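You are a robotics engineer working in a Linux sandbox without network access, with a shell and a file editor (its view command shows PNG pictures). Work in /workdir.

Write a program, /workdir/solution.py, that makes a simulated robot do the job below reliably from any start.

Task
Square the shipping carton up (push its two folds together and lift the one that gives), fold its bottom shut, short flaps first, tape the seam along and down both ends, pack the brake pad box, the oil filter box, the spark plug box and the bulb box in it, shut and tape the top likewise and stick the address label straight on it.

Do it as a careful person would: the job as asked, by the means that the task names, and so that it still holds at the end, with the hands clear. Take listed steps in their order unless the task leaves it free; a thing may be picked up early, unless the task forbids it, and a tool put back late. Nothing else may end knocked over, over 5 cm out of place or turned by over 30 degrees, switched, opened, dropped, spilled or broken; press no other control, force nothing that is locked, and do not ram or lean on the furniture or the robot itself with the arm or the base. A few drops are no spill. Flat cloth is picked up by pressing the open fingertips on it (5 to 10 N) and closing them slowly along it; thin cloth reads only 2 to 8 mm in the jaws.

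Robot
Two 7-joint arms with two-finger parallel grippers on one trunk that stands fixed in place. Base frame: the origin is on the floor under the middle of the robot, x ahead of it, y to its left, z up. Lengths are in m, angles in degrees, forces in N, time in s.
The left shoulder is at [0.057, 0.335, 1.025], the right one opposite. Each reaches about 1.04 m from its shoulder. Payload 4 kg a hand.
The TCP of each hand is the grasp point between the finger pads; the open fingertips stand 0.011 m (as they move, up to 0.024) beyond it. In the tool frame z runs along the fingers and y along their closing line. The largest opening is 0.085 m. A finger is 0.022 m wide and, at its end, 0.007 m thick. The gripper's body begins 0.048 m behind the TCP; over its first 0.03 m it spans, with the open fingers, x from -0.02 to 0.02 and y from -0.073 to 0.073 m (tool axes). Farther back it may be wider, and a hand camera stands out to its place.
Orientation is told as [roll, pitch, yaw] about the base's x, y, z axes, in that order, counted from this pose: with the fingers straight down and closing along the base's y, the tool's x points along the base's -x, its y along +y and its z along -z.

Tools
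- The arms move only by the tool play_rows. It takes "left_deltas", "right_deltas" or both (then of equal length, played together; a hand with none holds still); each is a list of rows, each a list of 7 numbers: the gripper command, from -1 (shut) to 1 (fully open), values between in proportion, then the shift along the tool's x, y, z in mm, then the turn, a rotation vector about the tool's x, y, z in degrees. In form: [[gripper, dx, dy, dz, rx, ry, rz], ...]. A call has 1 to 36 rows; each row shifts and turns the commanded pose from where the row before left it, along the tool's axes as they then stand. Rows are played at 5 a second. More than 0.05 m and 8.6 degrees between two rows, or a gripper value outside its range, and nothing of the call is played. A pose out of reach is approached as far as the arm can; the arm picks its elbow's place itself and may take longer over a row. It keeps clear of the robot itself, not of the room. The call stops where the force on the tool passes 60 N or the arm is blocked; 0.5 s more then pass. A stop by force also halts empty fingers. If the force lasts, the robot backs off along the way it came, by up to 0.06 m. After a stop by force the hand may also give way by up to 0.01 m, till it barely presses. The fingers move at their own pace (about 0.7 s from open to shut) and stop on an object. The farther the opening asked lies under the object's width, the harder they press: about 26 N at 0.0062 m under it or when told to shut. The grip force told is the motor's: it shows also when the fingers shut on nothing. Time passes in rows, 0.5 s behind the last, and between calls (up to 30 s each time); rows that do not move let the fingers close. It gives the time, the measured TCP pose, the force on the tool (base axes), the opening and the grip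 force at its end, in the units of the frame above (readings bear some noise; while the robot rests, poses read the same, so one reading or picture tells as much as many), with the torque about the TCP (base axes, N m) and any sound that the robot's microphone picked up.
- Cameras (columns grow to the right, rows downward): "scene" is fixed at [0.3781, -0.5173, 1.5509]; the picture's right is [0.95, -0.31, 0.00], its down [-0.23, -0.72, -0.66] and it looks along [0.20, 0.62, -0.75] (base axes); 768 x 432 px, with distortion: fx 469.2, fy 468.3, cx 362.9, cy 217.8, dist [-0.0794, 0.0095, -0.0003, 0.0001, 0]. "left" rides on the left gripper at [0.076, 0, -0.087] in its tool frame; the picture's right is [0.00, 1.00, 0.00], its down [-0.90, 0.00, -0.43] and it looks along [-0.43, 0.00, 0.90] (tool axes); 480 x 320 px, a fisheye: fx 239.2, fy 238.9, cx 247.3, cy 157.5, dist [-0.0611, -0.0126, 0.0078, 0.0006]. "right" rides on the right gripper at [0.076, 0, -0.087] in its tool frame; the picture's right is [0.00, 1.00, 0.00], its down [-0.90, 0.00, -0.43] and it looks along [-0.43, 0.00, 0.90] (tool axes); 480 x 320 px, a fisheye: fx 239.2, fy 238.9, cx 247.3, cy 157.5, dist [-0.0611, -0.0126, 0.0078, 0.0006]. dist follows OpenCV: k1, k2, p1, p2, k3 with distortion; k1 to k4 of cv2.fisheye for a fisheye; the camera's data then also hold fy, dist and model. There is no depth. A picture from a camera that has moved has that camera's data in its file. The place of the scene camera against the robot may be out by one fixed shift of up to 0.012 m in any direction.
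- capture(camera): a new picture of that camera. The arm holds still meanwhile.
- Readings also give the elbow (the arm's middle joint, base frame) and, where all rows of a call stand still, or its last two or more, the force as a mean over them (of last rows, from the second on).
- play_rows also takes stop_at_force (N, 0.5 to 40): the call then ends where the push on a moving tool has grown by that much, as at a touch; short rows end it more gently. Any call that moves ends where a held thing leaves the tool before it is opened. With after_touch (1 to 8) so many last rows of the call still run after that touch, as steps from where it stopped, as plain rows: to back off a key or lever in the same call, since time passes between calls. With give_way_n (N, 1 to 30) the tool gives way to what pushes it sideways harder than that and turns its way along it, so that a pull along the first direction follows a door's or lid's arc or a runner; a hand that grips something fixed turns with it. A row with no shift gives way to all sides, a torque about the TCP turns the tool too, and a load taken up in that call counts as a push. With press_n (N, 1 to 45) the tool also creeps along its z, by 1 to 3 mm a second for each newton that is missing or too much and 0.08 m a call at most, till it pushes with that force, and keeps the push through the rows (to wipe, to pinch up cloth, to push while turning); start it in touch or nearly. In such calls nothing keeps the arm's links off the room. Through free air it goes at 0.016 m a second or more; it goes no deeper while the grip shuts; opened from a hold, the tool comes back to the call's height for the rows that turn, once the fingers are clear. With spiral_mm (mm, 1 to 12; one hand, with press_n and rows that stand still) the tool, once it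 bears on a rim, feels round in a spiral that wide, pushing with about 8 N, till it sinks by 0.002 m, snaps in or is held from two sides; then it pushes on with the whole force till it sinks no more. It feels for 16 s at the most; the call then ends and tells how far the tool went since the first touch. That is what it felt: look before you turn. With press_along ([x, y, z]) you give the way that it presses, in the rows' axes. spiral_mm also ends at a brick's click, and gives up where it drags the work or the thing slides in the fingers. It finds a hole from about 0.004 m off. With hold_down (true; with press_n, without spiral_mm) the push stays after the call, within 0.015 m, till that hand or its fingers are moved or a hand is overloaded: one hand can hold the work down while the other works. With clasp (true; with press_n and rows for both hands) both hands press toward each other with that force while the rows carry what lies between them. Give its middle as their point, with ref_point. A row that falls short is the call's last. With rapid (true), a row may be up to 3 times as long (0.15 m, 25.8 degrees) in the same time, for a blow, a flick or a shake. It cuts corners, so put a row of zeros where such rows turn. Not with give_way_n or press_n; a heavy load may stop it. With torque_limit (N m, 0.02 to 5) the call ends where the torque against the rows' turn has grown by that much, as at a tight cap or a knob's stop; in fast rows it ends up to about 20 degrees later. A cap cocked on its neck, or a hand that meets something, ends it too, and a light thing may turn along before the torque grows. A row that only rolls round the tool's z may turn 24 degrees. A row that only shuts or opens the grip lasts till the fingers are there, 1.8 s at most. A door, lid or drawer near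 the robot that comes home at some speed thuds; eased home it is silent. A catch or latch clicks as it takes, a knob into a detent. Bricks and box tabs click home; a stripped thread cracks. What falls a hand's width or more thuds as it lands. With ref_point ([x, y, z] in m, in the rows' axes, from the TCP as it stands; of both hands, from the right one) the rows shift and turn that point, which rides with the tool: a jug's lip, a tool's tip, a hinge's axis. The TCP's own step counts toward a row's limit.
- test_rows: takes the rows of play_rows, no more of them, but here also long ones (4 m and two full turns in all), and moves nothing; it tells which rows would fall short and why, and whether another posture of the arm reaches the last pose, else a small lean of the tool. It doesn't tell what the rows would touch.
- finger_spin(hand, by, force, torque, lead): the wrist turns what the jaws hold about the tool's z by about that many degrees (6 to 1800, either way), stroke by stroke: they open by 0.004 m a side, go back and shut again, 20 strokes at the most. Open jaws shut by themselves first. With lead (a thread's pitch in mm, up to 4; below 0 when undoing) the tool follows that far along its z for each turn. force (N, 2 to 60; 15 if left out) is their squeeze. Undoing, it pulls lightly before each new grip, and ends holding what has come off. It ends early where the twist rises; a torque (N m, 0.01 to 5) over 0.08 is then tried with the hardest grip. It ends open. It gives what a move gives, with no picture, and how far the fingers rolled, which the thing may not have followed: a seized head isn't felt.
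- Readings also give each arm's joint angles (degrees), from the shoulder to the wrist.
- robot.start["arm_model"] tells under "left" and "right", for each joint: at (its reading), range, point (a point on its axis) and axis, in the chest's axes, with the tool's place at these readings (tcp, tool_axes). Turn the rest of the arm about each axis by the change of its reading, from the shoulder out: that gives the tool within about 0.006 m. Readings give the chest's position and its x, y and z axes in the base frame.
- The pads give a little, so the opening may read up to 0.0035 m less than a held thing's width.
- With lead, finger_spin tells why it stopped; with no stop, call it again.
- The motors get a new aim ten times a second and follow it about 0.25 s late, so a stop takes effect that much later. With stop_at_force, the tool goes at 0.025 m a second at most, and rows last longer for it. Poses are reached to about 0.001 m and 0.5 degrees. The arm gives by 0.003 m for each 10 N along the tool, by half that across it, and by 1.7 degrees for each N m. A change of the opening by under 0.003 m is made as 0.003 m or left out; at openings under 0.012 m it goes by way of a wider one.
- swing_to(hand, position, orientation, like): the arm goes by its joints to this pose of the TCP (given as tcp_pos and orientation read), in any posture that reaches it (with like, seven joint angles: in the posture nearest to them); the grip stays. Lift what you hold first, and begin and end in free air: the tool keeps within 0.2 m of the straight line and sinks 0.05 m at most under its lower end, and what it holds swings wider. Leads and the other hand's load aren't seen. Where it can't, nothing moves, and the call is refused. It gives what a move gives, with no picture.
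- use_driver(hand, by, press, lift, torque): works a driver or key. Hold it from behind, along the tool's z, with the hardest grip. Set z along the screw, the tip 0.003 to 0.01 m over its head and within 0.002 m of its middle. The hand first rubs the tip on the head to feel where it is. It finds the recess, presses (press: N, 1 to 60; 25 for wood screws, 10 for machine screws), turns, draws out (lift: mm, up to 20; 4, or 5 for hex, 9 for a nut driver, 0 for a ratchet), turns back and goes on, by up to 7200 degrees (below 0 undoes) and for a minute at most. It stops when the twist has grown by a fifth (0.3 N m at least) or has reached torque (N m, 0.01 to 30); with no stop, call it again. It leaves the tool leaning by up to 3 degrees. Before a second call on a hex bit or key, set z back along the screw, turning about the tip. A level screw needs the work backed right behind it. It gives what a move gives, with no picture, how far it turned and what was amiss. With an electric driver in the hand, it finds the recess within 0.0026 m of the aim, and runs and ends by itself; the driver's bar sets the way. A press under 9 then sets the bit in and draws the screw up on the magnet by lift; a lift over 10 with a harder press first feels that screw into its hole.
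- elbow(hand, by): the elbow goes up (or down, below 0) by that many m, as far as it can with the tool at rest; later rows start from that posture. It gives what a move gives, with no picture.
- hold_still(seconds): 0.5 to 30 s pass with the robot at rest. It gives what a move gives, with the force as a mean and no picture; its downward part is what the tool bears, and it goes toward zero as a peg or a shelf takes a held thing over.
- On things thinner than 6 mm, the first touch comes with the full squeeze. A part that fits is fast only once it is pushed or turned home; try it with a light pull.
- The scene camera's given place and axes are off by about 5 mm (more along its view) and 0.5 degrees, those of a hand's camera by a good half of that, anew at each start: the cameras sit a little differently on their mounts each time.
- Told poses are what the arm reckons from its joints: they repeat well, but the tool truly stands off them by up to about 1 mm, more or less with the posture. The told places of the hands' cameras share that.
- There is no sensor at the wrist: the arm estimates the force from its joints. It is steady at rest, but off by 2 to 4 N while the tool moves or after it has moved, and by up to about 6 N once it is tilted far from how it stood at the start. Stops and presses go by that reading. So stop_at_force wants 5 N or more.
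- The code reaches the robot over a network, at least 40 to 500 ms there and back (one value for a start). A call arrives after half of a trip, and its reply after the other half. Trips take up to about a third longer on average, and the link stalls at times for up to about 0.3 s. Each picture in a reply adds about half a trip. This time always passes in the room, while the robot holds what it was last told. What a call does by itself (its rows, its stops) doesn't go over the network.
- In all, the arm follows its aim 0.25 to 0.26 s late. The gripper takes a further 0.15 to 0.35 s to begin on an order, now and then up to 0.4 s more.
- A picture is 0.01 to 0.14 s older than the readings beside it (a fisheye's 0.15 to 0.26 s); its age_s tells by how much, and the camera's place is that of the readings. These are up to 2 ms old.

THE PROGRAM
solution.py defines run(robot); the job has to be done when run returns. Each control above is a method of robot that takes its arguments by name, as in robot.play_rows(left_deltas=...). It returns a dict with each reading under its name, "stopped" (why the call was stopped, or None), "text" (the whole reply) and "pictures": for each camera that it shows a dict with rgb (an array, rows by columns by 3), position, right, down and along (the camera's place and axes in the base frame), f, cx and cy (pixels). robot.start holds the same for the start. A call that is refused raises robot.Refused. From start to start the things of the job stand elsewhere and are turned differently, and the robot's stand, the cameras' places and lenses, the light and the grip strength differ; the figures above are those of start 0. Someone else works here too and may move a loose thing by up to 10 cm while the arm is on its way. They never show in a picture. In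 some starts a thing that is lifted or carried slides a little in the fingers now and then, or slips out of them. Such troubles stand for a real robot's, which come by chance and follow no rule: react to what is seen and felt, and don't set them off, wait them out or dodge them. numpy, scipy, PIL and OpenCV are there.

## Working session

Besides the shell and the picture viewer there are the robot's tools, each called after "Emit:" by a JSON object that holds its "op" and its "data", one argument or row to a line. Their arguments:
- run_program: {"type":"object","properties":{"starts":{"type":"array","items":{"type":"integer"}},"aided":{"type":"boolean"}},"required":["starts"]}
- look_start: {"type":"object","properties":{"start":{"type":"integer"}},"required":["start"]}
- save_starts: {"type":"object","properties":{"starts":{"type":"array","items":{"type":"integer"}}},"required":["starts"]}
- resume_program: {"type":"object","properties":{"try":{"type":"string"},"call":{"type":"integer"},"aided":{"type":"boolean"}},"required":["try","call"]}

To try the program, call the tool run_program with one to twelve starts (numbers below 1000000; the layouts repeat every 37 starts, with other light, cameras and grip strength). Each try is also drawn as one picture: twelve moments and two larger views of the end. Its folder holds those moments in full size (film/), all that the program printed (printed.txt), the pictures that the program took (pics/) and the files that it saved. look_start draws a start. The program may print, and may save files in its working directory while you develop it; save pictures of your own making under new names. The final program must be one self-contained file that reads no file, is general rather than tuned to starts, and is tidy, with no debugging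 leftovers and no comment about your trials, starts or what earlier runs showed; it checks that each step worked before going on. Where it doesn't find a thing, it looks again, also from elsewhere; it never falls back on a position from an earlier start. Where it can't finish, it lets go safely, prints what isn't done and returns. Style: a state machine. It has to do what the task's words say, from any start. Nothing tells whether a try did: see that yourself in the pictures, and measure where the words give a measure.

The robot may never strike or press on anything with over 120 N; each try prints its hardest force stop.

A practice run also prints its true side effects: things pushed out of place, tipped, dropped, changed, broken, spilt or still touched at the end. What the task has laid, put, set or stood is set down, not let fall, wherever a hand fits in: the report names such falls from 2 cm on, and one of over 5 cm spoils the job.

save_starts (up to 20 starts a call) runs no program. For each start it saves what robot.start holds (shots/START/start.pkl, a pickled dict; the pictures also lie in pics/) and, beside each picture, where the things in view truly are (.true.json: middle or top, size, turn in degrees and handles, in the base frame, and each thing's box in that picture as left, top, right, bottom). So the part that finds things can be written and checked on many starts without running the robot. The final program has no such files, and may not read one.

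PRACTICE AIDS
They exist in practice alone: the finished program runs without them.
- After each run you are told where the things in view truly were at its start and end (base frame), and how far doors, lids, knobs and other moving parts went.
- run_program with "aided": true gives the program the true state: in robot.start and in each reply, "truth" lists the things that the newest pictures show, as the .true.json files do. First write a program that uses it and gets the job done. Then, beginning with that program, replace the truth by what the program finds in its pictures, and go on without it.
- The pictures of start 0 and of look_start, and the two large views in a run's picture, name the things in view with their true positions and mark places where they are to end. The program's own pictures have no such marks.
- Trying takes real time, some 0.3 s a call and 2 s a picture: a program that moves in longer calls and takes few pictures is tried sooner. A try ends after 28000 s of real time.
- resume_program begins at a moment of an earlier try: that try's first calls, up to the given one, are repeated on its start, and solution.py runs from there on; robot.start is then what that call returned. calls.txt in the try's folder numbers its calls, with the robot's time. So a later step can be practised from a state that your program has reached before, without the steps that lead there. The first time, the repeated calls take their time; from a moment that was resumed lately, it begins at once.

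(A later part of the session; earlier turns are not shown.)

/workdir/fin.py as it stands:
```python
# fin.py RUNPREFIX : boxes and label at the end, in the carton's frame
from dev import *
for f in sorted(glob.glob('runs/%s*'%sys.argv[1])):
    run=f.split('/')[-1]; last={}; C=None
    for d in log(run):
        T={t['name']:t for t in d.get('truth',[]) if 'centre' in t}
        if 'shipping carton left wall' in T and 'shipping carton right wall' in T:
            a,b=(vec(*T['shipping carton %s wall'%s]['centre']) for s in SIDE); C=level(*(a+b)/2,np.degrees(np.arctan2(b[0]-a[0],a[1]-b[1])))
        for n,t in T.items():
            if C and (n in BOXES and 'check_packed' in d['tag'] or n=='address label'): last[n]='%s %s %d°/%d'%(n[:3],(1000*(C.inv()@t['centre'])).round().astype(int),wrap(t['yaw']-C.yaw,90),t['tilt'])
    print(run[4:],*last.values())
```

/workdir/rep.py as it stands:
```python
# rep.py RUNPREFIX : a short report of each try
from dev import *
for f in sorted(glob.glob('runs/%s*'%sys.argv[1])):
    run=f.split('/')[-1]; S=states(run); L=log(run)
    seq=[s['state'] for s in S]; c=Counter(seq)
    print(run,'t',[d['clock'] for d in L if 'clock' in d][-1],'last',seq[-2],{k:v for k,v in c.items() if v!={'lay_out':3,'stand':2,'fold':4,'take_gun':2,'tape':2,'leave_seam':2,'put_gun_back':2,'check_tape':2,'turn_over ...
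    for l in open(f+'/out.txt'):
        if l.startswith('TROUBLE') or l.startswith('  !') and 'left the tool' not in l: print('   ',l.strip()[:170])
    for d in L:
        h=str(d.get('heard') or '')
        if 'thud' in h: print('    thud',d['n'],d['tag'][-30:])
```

```bash
cd /workdir && ls && wc -l src/*.py && python3 rep.py 065 && python3 fin.py 065; grep -n "grip" runs/065_start27/out.txt | head -40
```

```text
crop.py
d1.txt
d2.txt
dev.py
dry.py
dryeyes.py
e1.py
ed.py
ends.py
exp
fin.py
geo.py
gl.py
gunlog.py
last.sh
layouts.json
lg.py
mk.py
mk.sh
mont.py
old
pics
rep.py
runs
shots
solution.py
src
start0
t.py
t1.py
t2.py
t3.py
t4.py
t5.py
t6.py
t7.py
tbox.py
things.py
tl.py
v
x.py
  125 src/arms.py
  171 src/base.py
  212 src/cam.py
   87 src/dbg.py
  106 src/eyes.py
  127 src/fits.py
   62 src/grips.py
  485 src/job.py
  103 src/kin.py
    1 src/model.py
  172 src/paths.py
   56 src/shapes.py
 1707 total
065_start17 t 999.2 last tidy_up {'lay_out': 2}
065_start22 t 953.3 last tidy_up {'take_box': 5}
065_start27 t 1601.2 last tidy_up {'take_gun': 5, 'tape': 5, 'leave_seam': 3, 'put_gun_back': 5, 'check_tape': 5, 'take_box': 6}
    ! 131 work:1611/state:1691/tape:1421/lay_tape:1265 46 N | stops so far: 1 | stopped in row 11 (right hand): the arm was blocked (forearm on the robot's body)
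    TROUBLE 131 stopped in row 11 (right hand): the arm was blocked (forearm on the robot's body); the commanded pose is now the measured one [('tape', 1421), ('lay_tape', 12
    TROUBLE 189 the work is out of the right arm's reach [('tape', 1410), ('hold_gun_ready', 1243), ('reach', 370)]
    TROUBLE 404 the oil filter box is not where it was [('take_box', 1485), ('close_in', 1185), ('expect', 1132)]
065_start33 t 919.3 last tidy_up {}
start17 add [40 -3 50] 0°/0 bra [ 28  56 -28] 0°/0 oil [-31 -15 -20] 1°/4 spa [-39  58 -30] -1°/0 bul [ 30 -66 -24] 0°/0
start22 add [37 -5 50] -2°/0 bra [ 27  56 -28] -1°/0 oil [-30 -15 -20] 0°/4 spa [-41  57 -30] -1°/0 bul [ 29 -68 -24] -1°/0
start27 add [41 -1 50] 0°/0 bra [ 28  55 -28] 0°/0 oil [-31 -17 -20] 1°/5 spa [-40  60 -30] -1°/0 bul [ 32 -66 -24] 0°/0
start33 add [40 -5 50] 0°/0 bra [ 27  56 -28] 0°/0 oil [-35 -16 -20] 0°/5 spa [-39  58 -30] -1°/0 bul [ 31 -67 -24] 0°/0
34:   grip 106 [-3.8  0.  -2.9] droop 11.9 0.86 roller err x 1 z 2 F 20.5
35:   grip 115 [-4.   0.  -1.5] droop 11.3 0.88 roller err x 1 z 4 F 20.9
36:   grip 117 [-3.9  0.  -0.1] droop 10.2 0.86 roller err x -0 z 2 F 21.2
37:   grip 121 [-3.7  0.  -3.7] droop 12.1 0.88 roller err x 2 z 3 F 20.8
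39:   grip 126 [-4.2  0.  -2.4] droop 11.6 0.85 roller err x 1 z 4 F 21.0
40:   grip 128 [-4.1  0.  -2.1] droop 11.1 0.86 roller err x 1 z 1 F 20.9
41:   grip 130 [-4.1  0.  -2. ] droop 11.2 0.85 roller err x 1 z 2 F 21.0
46:   grip 138 [-4.7  0.  -2.4] droop 12.2 0.86 roller err x 1 z 1 F 20.9
57:   grip 188 [-3.3  0.  -1.8] droop 12.4 0.86 roller err x 2 z 1 F 21.2
60:   grip 194 [-5.4  0.  -2. ] droop 12.6 0.86 roller err x 1 z 0 F 20.3
71:   grip 244 [-4.7  0.  -1.1] droop 15.5 0.85 roller err x 1 z 2 F 20.5
73:   grip 249 [-4.8  0.  -0.2] droop 15.2 0.86 roller err x 0 z 3 F 20.9
84:   grip 297 [-2.5  0.  -1.4] droop 8.3 0.87 roller err x 1 z 4 F 21.2
85:   grip 306 [-2.1  0.  -1.4] droop 8.0 0.89 roller err x 1 z 1 F 20.6
86:   grip 308 [-1.   0.   0.7] droop 7.0 0.87 roller err x 0 z 3 F 20.6
87:   grip 312 [-3.   0.  -2.8] droop 9.4 0.88 roller err x 1 z 3 F 21.0
88:   grip 316 [-3.2  0.  -2.1] droop 8.8 0.86 roller err x 0 z 2 F 20.8
89:   grip 318 [-3.6  0.  -0.9] droop 8.1 0.85 roller err x -0 z 1 F 21.0
90:   grip 320 [-2.9  0.  -1. ] droop 8.0 0.84 roller err x 0 z 1 F 20.2
91:   grip 325 [-3.4  0.  -3.8] droop 9.3 0.72 roller err x 1 z 3 F 20.3
92:   grip 327 [-4.1  0.  -3.9] droop 8.3 0.69 roller err x 1 z 3 F 20.7
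96:   grip 341 [-22.6   0.    0.4] droop 12.7 0.85 roller err x 0 z 0 F 20.3
162:   grip 563 [ 0.8  0.  -0.1] droop 5.8 0.88 roller err x 0 z 4 F 21.1
163:   grip 569 [ 1.2  0.  -0.3] droop 5.8 0.89 roller err x 1 z 4 F 20.5
164:   grip 571 [2.2 0.  0.1] droop 5.5 0.88 roller err x 1 z 3 F 20.7
165:   grip 575 [ 0.2  0.  -0.5] droop 6.2 0.9 roller err x 1 z 2 F 20.3
167:   grip 580 [ 0.3  0.  -0.4] droop 6.1 0.89 roller err x 0 z 4 F 20.5
168:   grip 582 [-0.1  0.   0.6] droop 5.7 0.78 roller err x -0 z 2 F 20.7
169:   grip 584 [ 0.7  0.  -0.9] droop 6.6 0.78 roller err x 1 z 3 F 20.9
170:   grip 589 [ 0.3  0.  -1.6] droop 7.5 0.77 roller err x 1 z 3 F 20.5
171:   grip 591 [-0.8  0.  -2.7] droop 6.3 0.76 roller err x 1 z 5 F 21.1
175:   grip 600 [-3.7  0.  -1. ] droop 14.1 0.86 roller err x 1 z 1 F 20.7
```

```bash
cd /workdir && cat src/base.py src/kin.py src/arms.py
```

```text
"""Squares up, folds, tapes, packs, shuts and labels a shipping carton with two arms.

The job is a state machine (class Job). Each state looks, acts, checks what it did and names the next state.
Lengths are in metres and angles in degrees.
"""
import re
from collections import Counter
from contextlib import suppress
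from functools import partial
from itertools import product

import cv2
import numpy as np
from scipy.ndimage import map_coordinates
from scipy.optimize import least_squares
from scipy.spatial.transform import Rotation as Rot

X, Y, Z = np.eye(3)
SIDE = {'left': 1, 'right': -1}
TABLE = 0.740
OPEN = 0.085
MAX_STRAIN = 10
MAX_VISITS = 7  # how often a state is begun before the job is given up

# The carton's frame lies in the middle of its walls: x across the seam, y along it, z up.
BOARD = 0.0035
HALF_WIDTH, HALF_LENGTH = 0.0785, 0.1135
FLAP = 0.076
LONG_HINGE, SHORT_HINGE = 0.0483, 0.0445
LID = 0.050
OPEN_END = LONG_HINGE + FLAP

BOXES = {  # colour and size
    'brake pad box': ('red', (0.090, 0.052, 0.030)),
    'oil filter box': ('yellow', (0.052, 0.052, 0.048)),
    'spark plug box': ('blue', (0.085, 0.026, 0.026)),
    'bulb box': ('green', (0.070, 0.042, 0.038)),
}
SLOTS = {  # by which long wall each box is packed and where along it, so that the fingers fit in any order
    'brake pad box': (1, 0.057), 'oil filter box': (-1, -0.016), 'spark plug box': (-1, 0.059), 'bulb box': (1, -0.066),
}
LABEL = (0.160, 0.072)
FEEDER = (0.118, 0.120, 0.075)
HANDLE, ROLLER = 0.022, 0.012  # the tape gun: its handle's width and its roller's radius


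class Trouble(Exception):
    """A step did not go as it should."""


# ---------------------------------------------------------------- geometry

def vec(*values):
    return np.array(values, float)


def unit(v):
    return np.asarray(v, float) / np.linalg.norm(v)


def sind(angle):
    return np.sin(np.radians(angle))


def cosd(angle):
    return np.cos(np.radians(angle))


def wrap(angle, period=360):
    return (np.asarray(angle) + period / 2) % period - period / 2


def skew(a):
    return np.array([[0, -a[2], a[1]], [a[2], 0, -a[0]], [-a[1], a[0], 0]])


def turn(axis, angle):
    return cv2.Rodrigues(unit(axis) * np.radians(angle))[0]


def rotvec(R):
    return cv2.Rodrigues(R)[0].ravel()


def axes(z, x):
    """The orientation with this z axis and its x axis as near to x as can be."""
    z = unit(z)
    x = unit(x - z * (z @ x))
    return np.column_stack([x, np.cross(z, x), z])


FINGERS_DOWN = axes(-Z, -X)


class Pose:
    """A place and an orientation; for a hand also its opening w (None: as it is)."""

    def __init__(self, p, R=np.eye(3), w=None):
        self.p, self.R, self.w = np.array(p, float), np.array(R, float), w

    def __matmul__(self, other):
        if isinstance(other, Pose):
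            return Pose(self.p + self.R @ other.p, self.R @ other.R, other.w)
        return self.p + np.asarray(other, float) @ self.R.T

    def __add__(self, shift):
        return Pose(self.p + shift, self.R, self.w)

    @property
    def yaw(self):
        return np.degrees(np.arctan2(self.R[1, 0], self.R[0, 0]))

    def inv(self):
        return Pose(-self.R.T @ self.p, self.R.T)

    def back(self, distance):
        return self + -distance * self.R[:, 2]

    def at_height(self, z):
        return Pose([*self.p[:2], z], self.R, self.w)

    def jaws(self, w):
        return Pose(self.p, self.R, w)

    def turned(self, axis, angle):
        return Pose(self.p, turn(axis, angle) @ self.R, self.w)


def level(x, y, z, yaw=0.0):
    return Pose([x, y, z], turn(Z, yaw))


def steps(a, b, shift, angle):
    """How many steps of at most this shift and angle lead from pose a to pose b."""
    turned = np.degrees(np.linalg.norm(rotvec(a.R.T @ b.R)))
    return max(1, int(np.ceil(max(np.linalg.norm(b.p - a.p) / shift, turned / angle) - 1e-6)))


def between(a, b, n):
    """n evenly spaced poses after a, ending at b."""
    whole, w = rotvec(a.R.T @ b.R), a.w if b.w is None else b.w
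    return [Pose(a.p + (b.p - a.p) * k / n, a.R @ cv2.Rodrigues(whole * k / n)[0], w) for k in range(1, n + 1)]


# ---------------------------------------------------------------- the hand

CAMERA = Pose([0.076, 0, -0.087], axes([-0.43, 0, 0.903], Y))


def tip_reach(w):
    """How far the fingertips stand beyond the TCP at opening w."""
    return 0.024 - 0.057 * (1 - np.sqrt(1 - ((w / 2 - 0.006) / 0.057) ** 2))


def tip_at(point, R, w, x=0.0, y=0.0):
    """The hand's pose that puts the spot (x, y) of the fingertips' end plane at the point."""
    return Pose(point - R @ vec(x, y, tip_reach(w)), R, w)


def touching(point, normal, R, w):
    """The hand's pose in which the fingertips just touch, at the point, a face with this outward normal."""
    x, y, _ = -np.clip(R.T @ normal * 20, -1, 1)
    return tip_at(point, R, w, 0.011 * x, (w / 2 + 0.007) * y)


def looking(eye, target, down=-X):
    """The pose of the open hand whose camera looks from the eye at the target."""
    along = np.subtract(target, eye)
    return (Pose(eye, axes(along, np.cross(down, along))) @ CAMERA.inv()).jaws(OPEN)


# ---------------------------------------------------------------- the arms

class Kin:
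    """Kinematics of one arm, to foresee the postures that a path leads through."""

    def __init__(self, start, hand):
        model = start['arm_model'][hand]
        origin, chest = np.array(start['chest position']), np.array(start['chest axes'])
        self.side = SIDE[hand]
        self.elbow_room = 0.33  # a wall stands close on the left
        self.at = np.array(model['at'])
        self.lo, self.hi = np.array(model['range']).T
        self.points = np.array(model['point']) @ chest + origin
        self.axes = np.array([unit(a) for a in model['axis']]) @ chest
        self.tool = Pose(model['tcp'] @ chest + origin, Rot.from_matrix((model['tool_axes'] @ chest).T).as_matrix())
        self.K = np.array([skew(a) for a in self.axes])
        self.K2 = self.K @ self.K

    def fk(self, q):
        """The tool's pose, and a point and the axis of each joint."""
        R, t, points, axes_ = np.eye(3), np.zeros(3), np.empty((7, 3)), np.empty((7, 3))
        d = np.radians(np.asarray(q) - self.at)[:, None, None]
        for i, T in enumerate(np.eye(3) + np.sin(d) * self.K + (1 - np.cos(d)) * self.K2):
            points[i], axes_[i] = R @ self.points[i] + t, R @ self.axes[i]
            R = R @ T
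            t = points[i] - R @ self.points[i]
        return Pose(t, R) @ self.tool, points, axes_

    def ik(self, goal, q, fixed=()):
        """The posture nearest to q that reaches the goal, joint limits aside; None if there is none."""
        q = np.array(q, float)
        for _ in range(40):
            tool, points, axes_ = self.fk(q)
            miss = np.r_[goal.p - tool.p, 0.3 * rotvec(goal.R @ tool.R.T)]
            if np.linalg.norm(miss) < 5e-4:
                return q
            J = np.vstack([np.cross(axes_, tool.p - points).T, 0.3 * axes_.T])
            J[:, list(fixed)] = 0
            dq = np.degrees(J.T @ np.linalg.solve(J @ J.T + 1e-4 * np.eye(6), miss))
            q += dq * min(1, 25 / max(1e-9, abs(dq).max()))
        return None

    def trace(self, q, poses):
        """The postures along the straight legs through the poses; None if the arm can't follow."""
        a, out = self.fk(q)[0], [np.array(q, float)]
        for b in poses:
            for c in between(a, b, steps(a, b, 0.04, 8)):
                out.append(self.ik(c, out[-1]))
                if out[-1] is None:
                    return None
            a = b
        return out

    def strain(self, qs):
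        """How awkward the worst of these postures is; from MAX_STRAIN on it is not to be taken."""
        if qs is None:
            return np.inf
        worst = 0
        for q in qs:
            elbow = self.fk(q)[1][3]
            out = self.side * elbow[1]
            room = np.minimum(q - self.lo, self.hi - q)
            cost = np.sum(np.maximum(0, 12 - room) ** 2) / 10 + (q[2] / 70) ** 2 + (q[4] / 130) ** 4
            cost += max(0, 0.2 - out) * 10 + max(0, 1.05 - elbow[2]) * 60 + max(0, -elbow[0]) * 50
            cost += (max(0, elbow[1] - self.elbow_room) / 0.019) ** 2
            cost += sum(5 * np.exp(-(bend / 22) ** 2 - (cosd(twist) / 0.4) ** 2)  # singular shoulder or wrist
                        for bend, twist in (q[[1, 2]], q[[5, 4]]))
            worst = max(worst, cost)
        return worst

    def can_follow(self, q, poses):
        """Whether the poses are in reach without the elbow going to the wall."""
        elbows = [self.fk(posture)[1][3, 1] for posture in self.trace(q, poses) or []]
        return bool(elbows) and max(elbows) < max(self.elbow_room + 0.07, elbows[0] + 0.005)

    def postures(self, pose):
        """Postures that reach the pose: the elbow at many places, the wrist either way over."""
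        d = pose.p - 0.31 * pose.R[:, 2] - self.points[1]
        seeds = ([-self.side * np.degrees(np.arctan2(d[1], d[0])), 45, 0, 85, a, b, 0]
                 for b in (60, -60) for a in (0, 70, -70))
        middle = next((q for q in (self.ik(pose, s, [2]) for s in seeds) if q is not None), None)
        found = []
        for sweep in (range(0, 91, 10), range(-10, -91, -10)):
            q = middle
            for j3 in sweep:
                if q is None or (q := self.ik(pose, np.r_[q[:2], j3, q[3:]], [2])) is None:
                    break
                found += [wrap(q), wrap(q * [1, 1, 1, 1, 1, -1, 1] + [0, 0, 0, 0, 180, 0, 180])]
        return [q for q in found if self.strain([q]) < MAX_STRAIN]

    def best_postures(self, path, now):
        """(strain, posture) at the path's start, those first that are near and follow it easily."""
        ranked = []
        def price(strain, q): return strain + abs(q - now).max() / 150
        for q in sorted(self.postures(path[0]), key=lambda q: price(self.strain([q]), q)):
            if len(ranked) > 3 and price(self.strain([q]), q) > price(*ranked[0]):
                break
            strain = self.strain(self.trace(q, path[1:]))
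            if strain < MAX_STRAIN:
                ranked = sorted(ranked + [(strain, q)], key=lambda r: price(*r))
        return ranked


class Arms:
    """Moves the two hands along paths of poses."""

    def __init__(self, robot):
        self.robot, self.reply = robot, robot.start
        self.kin = {hand: Kin(robot.start, hand) for hand in SIDE}
        self.aim = {hand: self.pose(hand) for hand in SIDE}
        self.holding, self.taken_at = {}, {}

    def pose(self, hand):
        R = Rot.from_euler('xyz', self.reply[hand + '_orientation'], degrees=True).as_matrix() @ FINGERS_DOWN
        return Pose(self.reply[hand + '_tcp_pos'], R, min(OPEN, self.reply[hand + '_gripper_width']))

    def joints(self, hand):
        return vec(*self.reply[hand + '_joint angles'])

    def take(self, reply):
        """Notes a reply; returns why the call fell short, if it did."""
        self.reply = reply
        unreached = re.search('.*out of reach.*', reply['text'])
        why = reply['stopped'] or unreached and unreached[0]
        if why:
            self.aim = {hand: self.pose(hand).jaws(aim.w) for hand, aim in self.aim.items()}
        return why

    def strain(self, hand, path):
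        """How awkward the arm gets if it follows the path from where it is."""
        postures = self.kin[hand].trace(self.joints(hand), path)
        return self.kin[hand].strain(postures and postures[1:])

    def move(self, speed=0.2, spin=40, wait=0, touch=None, **paths):
        """Leads the hands through their poses, in step. With touch, ends at that force and tells if it did."""
        paths = {hand: [path] if isinstance(path, Pose) else path for hand, path in paths.items()}
        for hand, path in paths.items():
            if not self.kin[hand].can_follow(self.joints(hand), path):
                raise Trouble(f'the {hand} arm cannot follow its path')
        rows = {hand: [self.aim[hand]] for hand in paths}
        for i in range(max(map(len, paths.values()))):
            legs = {hand: (rows[hand][-1], path[min(i, len(path) - 1)]) for hand, path in paths.items()}
            n = max(steps(a, b, speed / 5, spin / 5) for a, b in legs.values())
            for hand, (a, b) in legs.items():
                rows[hand] += between(a, b, n)
        return self.play({hand: poses[1:] + poses[-1:] * round(5 * wait) for hand, poses in rows.items()}, touch)

    def play(self, rows, touch):
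        """Plays one pose a row, in as many calls as that takes."""
        def delta(a, b):
            step = a.inv() @ b
            return np.r_[np.clip(2 * b.w / OPEN - 1, -1, 1), 1000 * step.p, np.degrees(rotvec(step.R))].tolist()

        while all(rows.values()):
            call = {hand + '_deltas': [delta(a, b) for a, b in zip([self.aim[hand]] + poses, poses[:36])]
                    for hand, poses in rows.items()}
            try:
                reply = self.robot.play_rows(**call, **({'stop_at_force': touch} if touch else {}))
            except self.robot.Refused as refusal:
                raise Trouble(refusal) from None
            row = re.search(r'row (\d+)', reply['stopped'] or '')
            done = int(row[1]) if row else 36
            self.aim.update({hand: poses[:done][-1] for hand, poses in rows.items()})
            rows, aim = {hand: poses[done:] for hand, poses in rows.items()}, self.aim
            why = self.take(reply)
            if why and 'left the tool' in why:
                for hand in [hand for hand in self.holding if hand + ' hand' in why]:
                    raise Trouble(f'the {self.holding.pop(hand)} slipped out of the fingers')
                # Both fingers had merely been pressing on something.
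                rows = rows if all(rows.values()) else {hand: [aim[hand]] for hand in rows}
                count = max(map(len, rows.values()))
                rows = {hand: between(self.aim[hand], aim[hand], 3) + rows.get(hand, [aim[hand]] * count)
                        for hand in SIDE}
            elif why and touch and reply['stopped']:
                return True
            elif why:
                raise Trouble(why)
        return False

    def swing(self, hand, posture, splits=2):
        """Takes the arm to a posture by its joints, in stages if it must."""
        pose = self.kin[hand].fk(posture)[0]
        angles = Rot.from_matrix(pose.R @ FINGERS_DOWN.T).as_euler('xyz', degrees=True)
        try:
            reply = self.robot.swing_to(hand=hand, position=pose.p.tolist(), orientation=angles.tolist(),
                                        like=posture.tolist())
        except self.robot.Refused:
            halfway = (posture + self.joints(hand)) / 2
            return splits > 0 and self.swing(hand, halfway, splits - 1) and self.swing(hand, posture, splits - 1)
        self.aim[hand] = pose.jaws(self.aim[hand].w)
        if why := self.take(reply):
            raise Trouble(why)
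        return True

    def reach(self, wait=0, **paths):
        """Brings the hands through free air to the start of their paths, in postures fit for the rest."""
        paths = {hand: [path] if isinstance(path, Pose) else path for hand, path in paths.items()}
        for hand, path in paths.items():
            self.ease(hand, path, 2.5)
        self.move(wait=wait, **{hand: path[0] for hand, path in paths.items()})
        for hand, path in paths.items():
            self.ease(hand, path, 5)

    def ease(self, hand, path, bearable):
        """Swings the arm to the path's start if it follows the path with less strain from another posture."""
        direct = self.strain(hand, path)
        if direct > bearable:
            ranked = self.kin[hand].best_postures(path, self.joints(hand))
            swung = any(self.swing(hand, posture) for strain, posture in ranked if strain + 1.5 < direct)
            if not swung and direct > MAX_STRAIN:
                raise Trouble(f"the work is out of the {hand} arm's reach")

    def grasp(self, hand, name, w, width):
        """Closes the fingers to the opening w and makes sure that they hold something of this width."""
        self.move(wait=0.8, **{hand: self.aim[hand].jaws(w)})
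        if abs(self.pose(hand).w - width) > 0.005 or self.reply[hand + '_grasp_force'] < 4:
            self.move(wait=0.4, **{hand: self.aim[hand].jaws(self.pose(hand).w + 0.012)})
            raise Trouble(f'the fingers missed the {name}')
        self.holding[hand], self.taken_at[hand] = name, self.aim[hand]

    def release(self, hand, w):
        del self.holding[hand]
        self.move(wait=0.4, **{hand: self.aim[hand].jaws(w)})

    def pause(self, seconds):
        self.take(self.robot.hold_still(seconds=seconds))
```

```bash
cd /workdir && cat src/paths.py src/grips.py src/eyes.py
```

```text
# ---------------------------------------------------------------- the hands' poses for each step

def leaning(x, y, camera=X):
    """Fingers that point down, tipped by these angles toward x and y."""
    return axes([sind(x) / cosd(x), sind(y) / cosd(y), -1], camera)


def surveying(side, middle, turned):
    """A hand high over its half of the table, the camera upright or turned a quarter."""
    eye = vec(middle[0] + 0.1 - turned * (middle[0] - 0.42), middle[1] + 0.27 * side, TABLE + 0.41)
    return looking(eye, middle + (vec(-0.02, 0.14 * side, 0) if turned else vec(0.03, 0.2 * side, 0)),
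                   -side * Y if turned else -X)


def viewing(side, middle):
    """A hand that looks down from its own side at the carton, whose middle is given."""
    half_height = middle[2] - TABLE
    return looking(middle + vec(-0.02, 0.2 * side, max(half_height + 0.25, 0.36)), middle - 0.03 * X)


def facing_end(side):
    """A hand that looks at an end wall."""
    return looking(vec(0, side * (HALF_LENGTH + 0.14), 0.15), vec(0, side * HALF_LENGTH, 0))


def on_flat(side, z):
    """Fingertips over one half of the flat carton."""
    return tip_at(vec(0, 0.115 * side, z), leaning(0, -6 * side), 0.05)


def fold_places(shear):
    """Where the left and the right fold are to be, in the flat carton's frame, once it is open by this angle."""
    left = vec(0, np.interp(shear, [10, 60], [0.185, 0.095]), BOARD)
    return left, left + vec(0, -0.22 - 0.15 * cosd(shear), 0.15 * sind(shear))


def on_fold(side, shear, gap=0.0):
    """A hand that pushes its fold toward the other one, along the carton's diagonal."""
    left, right = fold_places(shear)
    bite = np.interp(shear, [2, 6, 15, 40, 80], [0.008, 0.014, 0.013, 0.007, 0.002]) - gap
    push = bite * unit(left - right) - BOARD * sind(shear) * Y
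    if side > 0:
        lean = np.interp(shear, [40, 90], [5, 33])
        return tip_at(vec(0, (left - push)[1], 0.0016 + 0.022 * sind(lean)), leaning(0, -lean, Y), 0.05, x=-0.011)
    return tip_at(right + push - np.interp(shear, [50, 85], [0, 0.005]) * Z, leaning(0, 20), 0.03, y=0.015)


def on_roof(shear, dip, w=0.06):
    """The right hand on the upper wall of the opened carton."""
    return tip_at(fold_places(shear)[1] + vec(0, 0.026, BOARD - dip), leaning(0, 20), w, y=-w / 2)


def middle_height(roll):
    """The height of the carton's middle as it rolls on the table: 0 is upright, 90 lying, 180 bottom up."""
    return TABLE + HALF_WIDTH * abs(sind(roll)) + max(LID * cosd(roll), -OPEN_END * cosd(roll))


def clasping(side, camera, tilt, gap):
    """A nearly level hand on an end wall, its camera turned from straight up, its wrist tilted toward the camera."""
    up = turn(Y, camera) @ Z
    R = axes(-side * cosd(tilt) * Y - sind(tilt) * up, up)
    return touching(side * (HALF_LENGTH + gap) * Y, side * Y, R, 0.05)


def steering(carton, side, gap):
    """A hand that comes slanting down on an end wall, from its own side however the carton is turned."""
    out = side * carton.R[:, 1]
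    return touching(carton.p + (HALF_LENGTH + gap) * out + 0.012 * Z, out, leaning(10, -45 * side, -out), 0.05)


def on_flap(out, angle, radius, R, dip=0.004, aside=0.0, w=0.002):
    """Fingertips on the upper flap of the wall that faces out, so far from its hinge and aside from its middle."""
    hinge = out * (vec(HALF_WIDTH, HALF_LENGTH, 0) - BOARD) + (LONG_HINGE if out[0] else SHORT_HINGE) * Z
    rise, normal = cosd(angle) * Z - sind(angle) * out, sind(angle) * Z + cosd(angle) * out
    return touching(hinge + radius * rise + (BOARD - dip) * normal + aside * (Y if out[0] else X), normal, R, w)


def on_short_flap(side, angle, dip=0.004):
    """The right hand ends near its hinge and leaning away, which leaves the middle to the left hand."""
    radius, lean = (np.interp(angle, [40, 100], ends) for ends in
                    (([0.055, 0.055], [25, 15]) if side > 0 else ([0.055, 0.03], [25, 50])))
    return on_flap(side * Y, angle, radius, leaning(12, -side * lean), dip, -0.025)


def on_both_short_flaps(w):
    """The left hand, its outer finger staying on the left flap while the inner one opens onto the right flap."""
    return tip_at(vec(-0.025, 0.042, SHORT_HINGE - 0.018), leaning(12, -13), w, y=-w / 2)


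def on_long_flap(side, angle, dip=0.004):
    """The left hand takes the near long flap, the right hand the far one."""
    radius = np.interp(angle, [0, 35], [0.066, 0.047])
    return on_flap(-side * X, angle, radius, leaning(16, -32 * side), dip, -0.025 if side > 0 else -0.07)


def astride_seam(z, w):
    """The left hand with a finger on each long flap, at the end that the tape reaches last."""
    return tip_at(vec(0, 0.085, LID + z), leaning(0, -25, -Y), w, x=-0.011)


def beside_seam(z):
    """The left hand on the far long flap, out of the tape gun's way."""
    return touching(vec(0.066, 0.06, LID + z), Z, leaning(-24, -19), 0.002)


def behind_gun(z):
    """The left hand in the middle of the lid, where the carton cannot spin round it."""
    return touching(vec(0.02, -0.005, LID + z), Z, leaning(-19, -22), 0.002)


GUN_GRIP = Pose([-0.1825, 0.0335, 0], leaning(30, 0), 0)
GUN_HEIGHT, GUN_ALOFT = TABLE + 0.029, TABLE + 0.34
GUN_PARTS = [(Pose([-0.147, 0.0335, 0]), (0.294, 0.022, 0.03)),
             *((level(-0.103, 0.0605, 0, yaw), (0.104, 0.04, 0.058)) for yaw in (0, 45, 90, 135))]


def by_tail(slope, roll):
    """The right hand on the end of the handle, which slopes down to the roller; roll turns the hand on itself."""
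    hand = leaning(40 + slope * 2 / 3, 0, Z) @ turn(Z, roll)
    return Pose([-0.255 * cosd(slope), GUN_GRIP.p[1], 0.255 * sind(slope)], hand)


def by_roller(grip, seen):
    """The grip, shifted so that it has the roller where the grip seen has it."""
    return Pose(grip.R @ seen.R.T @ seen.p, grip.R, 0)


def gun_at(y, z, lean):
    """The gun with its roller in the seam's plane, so far over the lid, and its handle leaning ahead."""
    return Pose([0, y, LID + z], turn(X, -lean) @ axes(-X, -Z))


def gun_on(y, z, lean, normal):
    """The gun with its roller pressed on a face. Arm and wrist give way, so it is led deeper by as much."""
    gun = gun_at(y, z, lean) + ROLLER * normal
    lever, force = gun.R @ GUN_GRIP.p, -TAPE_FORCE * normal
    return gun + 0.0005 * force + 0.044 * np.cross(np.cross(lever, force), lever)


# The gun's way round the carton, as (y, z, lean).
TAPE_FORCE = 8
TAPE_APPROACH = [(-0.155, 0.075, 0), (-0.15, 0, -12), (-0.14, -0.06, -30)]
FIRST_END = [(-HALF_LENGTH, -0.062, -30), (-HALF_LENGTH, -0.03, -28), (-HALF_LENGTH, -0.005, -25)]
FIRST_CORNER = [(-0.112, 0.013, -20), (-0.101, 0.014, -12)]
SEAM_START = [(-0.097, 0, -10), (-0.05, 0, 5)]
SEAM_REST = [(-0.05, 0, 5), (0.01, 0, 18), (0.06, 0, 33), (0.108, 0, 50)]
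LAST_CORNER = [(0.124, 0.008, 54), (0.128, -0.006, 54)]
LAST_END = [(HALF_LENGTH, -0.011, 54), (HALF_LENGTH, -0.03, 54), (HALF_LENGTH, -0.062, 54)]
TAPE_CUT = [(0.14, -0.062, 50), (0.21, -0.045, 30), (0.17, 0.065, 45)]
TAPE_RETURN = [(0.11, 0.068, 50), (0.03, 0.068, 30), (-0.05, 0.068, 5), (-0.13, 0.068, 0)]
TAPE_WAY = TAPE_APPROACH + FIRST_END + SEAM_START + SEAM_REST + LAST_END + TAPE_CUT + TAPE_RETURN

PINCH_DEPTH = 0.013


def pinching(pitch, skewed, w, depth=PINCH_DEPTH):
    """The left hand on the label's end, skewed to its length; the frame lies at that end, x along the label."""
    return tip_at(depth * X, turn(Y, pitch) @ turn(Z, skewed) @ axes(X, -Y), w)


def laying_label(angle, skewed):
    """The held end of the label comes down on an arc round the place of its free end."""
    end = vec(HALF_WIDTH / 2, 0.145 * cosd(angle) - LABEL[0] / 2, LID + 0.002 + 0.145 * sind(angle))
    pitch = np.interp(angle, [4, 45], [25, 12])
    return Pose(end + 0.011 * sind(pitch) * abs(sind(skewed)) * Z, turn(Z, -90)) @ pinching(pitch, skewed, 0, 0)


def dabbing(y, z):
    """The right hand's fingertips over the label."""
    return touching(vec(HALF_WIDTH / 2, y, LID + z), Z, leaning(0, 25, Y), 0.035)


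def hand_points(w):
    """Points on the outside of the fingers, their links and the camera."""
    tip = tip_reach(w)
    profile = [(w / 2, tip), (w / 2 + 0.007, tip), (w / 2 + 0.009, tip - 0.03), (w / 2 + 0.031, tip - 0.048),
               (0.06 + 0.15 * w, -0.085)]
    finger = np.concatenate([np.linspace(a, b, 6) for a, b in zip(profile, profile[1:])])
    return np.array([(x, side * y, z) for y, z in finger for side in (1, -1) for x in (-0.011, 0, 0.011)]
                    + [(x, y, -0.083) for x in (-0.053, 0.063, 0.097) for y in (-0.015, 0.015)])


def clearance(points, blocks):
    """The least distance of the points from blocks, given as (pose, size); below 0 inside."""
    gaps = [abs(pose.inv() @ points) - np.divide(size, 2) for pose, size in blocks]
    return min((np.linalg.norm(np.maximum(gap, 0), axis=-1) + np.minimum(gap.max(-1), 0)).min() for gap in gaps)


def rightmost(blocks):
    return min((pose @ cuboid(size))[..., 1].min() for pose, size in blocks)


def box_grips(name, pose, size, blocks):
    """The ways to take a box across its width for which the hand has room.

    Each is (merit, name, the hand's pose, the hand's pose in the frame of the box's foot once it is held).
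    """
    length, width, height = size
    depth = min(height - 0.006, 0.024)
    for yaw in range(0, 360, 90 if length - width < 0.002 else 180):
        foot = pose.turned(Z, yaw).at_height(TABLE)
        for offset in np.linspace(-1, 1, 5) * (length / 2 - 0.022):
            pitch = max(5, np.degrees((abs(SLOTS[name][1]) - offset - 0.048) / 0.11))  # away from the carton's end wall
            held = tip_at(vec(offset, 0, height - depth + 0.008 * sind(pitch)), leaning(-pitch, 0), width - 0.0035)
            hand = foot @ held.jaws(width + 0.01)
            room = min(clearance(hand.back(d) @ hand_points(hand.w), blocks) for d in np.arange(0, 0.09, 0.01))
            if room > 0.005:
                yield min(room, 0.012) - abs(offset) / 8 - 0.004 * (wrap(foot.yaw + 20) / 120) ** 4, name, hand, held


def box_drags(name, pose, size, blocks):
    """The ways to draw a box along the table with the fingertips on its top, each as (merit, name, start, end)."""
    for quarter, camera, lean, distance in product(range(4), (1, -1), (15, 30, 45), (0.035, 0.06)):
        out = pose.turned(Z, 90 * quarter).R[:, 0]
        spot = pose.p + (size[2] / 2 - 0.002) * Z - (size[quarter % 2] / 2 - 0.006) * out  # so far back, it won't tip
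        hand = touching(spot, Z, axes(-cosd(lean) * Z - sind(lean) * out, camera * out), 0.02)
        shift = distance * out
        path = [*between(hand.back(0.09), hand, 9), *between(hand, hand + shift, 4)]
        room = min(0.012, clearance((pose + shift) @ borders(cuboid(size)), blocks),
                   *(clearance(place @ hand_points(hand.w), blocks) for place in path))
        freed = any(box_grips(name, pose + shift, size, blocks))
        yield room + 0.01 * freed + 0.002 * hand.R[0, 0] - lean / 30000 - distance / 100, name, hand, hand + shift


def packing(name, width, held):
    """The hand with a box over the carton, and in the box's slot, where it leans to keep its links off the wall."""
    side, y = SLOTS[name]
    over = level(0, 0.035, OPEN_END + 0.04, -90 * np.sign(y))
    foot = Pose([0, y, 2 * BOARD - LID + 0.002 + width / 2 * sind(17)], over.R)
    hand = foot.turned(Y, -17 * side) @ held
    outmost = max(side * (hand @ hand_points(width + 0.007))[:, 0])
    return over @ held, hand + side * (HALF_WIDTH - 2 * BOARD - outmost) * X


class Eyes:
    """Finds the things of the job with the two hands' cameras."""

    def __init__(self, robot, arms):
        self.robot, self.arms = robot, arms
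        self.grey, self.mount = {}, {hand: np.zeros(6) for hand in SIDE}

    def view(self, hand):
        picture = self.robot.capture(camera=hand)['pictures'][hand]
        return View(picture, self.grey[hand], self.mount[hand], self.arms.pose(hand).w)

    def views(self, **poses):
        self.arms.reach(wait=0.4, **poses)
        return [self.view(hand) for hand in poses]

    def find(self, what, near, stations, fit):
        """Looks from stations(near) until fit(views, near) is sure of the thing, from elsewhere if it is not."""
        offsets = [vec(0, 0, 0), vec(-0.06, 0, 0.06), vec(0.02, 0, 0.03)]
        for _ in range(4):
            views = self.views(**{hand: station + offsets[0] for hand, station in stations(near).items()})
            pose, form, match = fit(views, near)
            if match < 0.5:
                offsets = offsets[1:] + offsets[:1]
            elif np.linalg.norm(pose.p - near.p) < 0.025:
                return pose, form
            else:
                near = pose
        raise Trouble(f'the {what} is not to be seen')

    def survey(self):
        """The table's near edge, and the poses of carton, tape gun, label and boxes."""
        first = [View(self.robot.start['pictures'][hand]) for hand in SIDE]
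        self.grey = {hand: view.grey for hand, view in zip(SIDE, first)}
        edge = table_edge(first)
        flat = level(edge + 0.16, fit_flat(first, level(edge + 0.16, 0, TABLE))[0].p[1], TABLE)
        second, turned = (self.views(**{hand: surveying(side, flat.p, quarter) for hand, side in SIDE.items()})
                          for quarter in (False, True))
        carton = self.calibrate(fit_flat(second, flat)[0], first, second, turned)
        gun = fit_gun(second[1:], flat + vec(0.21, -0.38, GUN_HEIGHT - TABLE))[0]
        label = fit_label(second[:1], flat + vec(0.17, 0.3, FEEDER[2]))[0]
        boxes = {name: fit_box(name, [second[0], turned[0]], flat + vec(-0.04, 0.33, 0))[:2] for name in BOXES}
        return edge, carton, gun, label, boxes

    def calibrate(self, flat, *pairs):
        """Works out how the cameras sit on their mounts from pairs of views of the flat carton."""
        patches = [view.patch('brown', flat.p, 0.15) for pair in pairs for view in pair]
        points = borders(flat_shape(), 16)

        def pixels(x):
            mounts = list(x[3:].reshape(2, 6)) * len(pairs)
            return [patch.view.project(level(x[0], x[1], TABLE, x[2]) @ points, mount)
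                    for patch, mount in zip(patches, mounts)]

        spread = np.r_[0.02, 0.02, 5, ([0.0015] * 3 + [0.0025] * 3) * 2]
        x, share = fit_outline(patches, pixels, np.r_[flat.p[:2], flat.yaw, np.zeros(12)], spread)
        if share < 0.8:
            return flat
        self.mount = dict(zip(SIDE, x[3:].reshape(2, 6)))
        for pair in pairs:
            for hand, view in zip(SIDE, pair):
                view.mount = self.mount[hand]
        return level(x[0], x[1], TABLE, x[2])

    def carton(self, near, fit):
        return self.find('carton', near, lambda pose: {hand: viewing(side, pose.at_height(max(pose.p[2], 0.79)).p)
                                                       for hand, side in SIDE.items()}, fit)

    def gun(self, near):
        def stations(pose):
            middle = pose @ vec(-0.19, 0.04, 0)
            return {'right': looking(middle + 0.29 * Z, middle)}
        return self.find('tape gun', near, stations, fit_gun)

    def gun_grip(self):
        for _ in range(2):
            grip, match = fit_gun_grip(self.view('right'), self.arms.pose('right'))
            if match > 0.6:
                return grip
        raise Trouble('the tape gun sits badly in the hand')

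    def box(self, name, near):
        return self.find(name, near, lambda pose: {'left': looking(pose.p + vec(0.02, -0.04, 0.31), pose.p)},
                         partial(fit_box, name))

    def contents(self, carton):
        """The boxes that show in the open carton."""
        found = set()
        for view in self.views(**{hand: viewing(side, carton.p) for hand, side in SIDE.items()}):
            inside = Patch(view, view.clear).drawn(view.project(borders(carton @ cuboid((0.15, 0.22, 0.1)))))
            found |= {name for name in BOXES if (grow(view.coloured(BOXES[name][0]), -1) & inside).sum() > 60}
        return found

    def label(self, near):
        return self.find('label', near, lambda pose: {'left': looking(pose.p + 0.24 * Z, pose.p)}, fit_label)[0]

    def taped(self, carton):
        """Whether tape covers all of the seam and runs down both ends."""
        views = self.views(**{hand: carton @ facing_end(side) for hand, side in SIDE.items()})
        return all(taped_spots(*seen, carton).all() for seen in zip(views, SIDE.values()))

    def expect(self, what, patch, faces, play=0.005):
        """The last look before a touch."""
        if patch.astray(faces, play) > 0.04:
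            raise Trouble(f'the {what} is not where it was')
```

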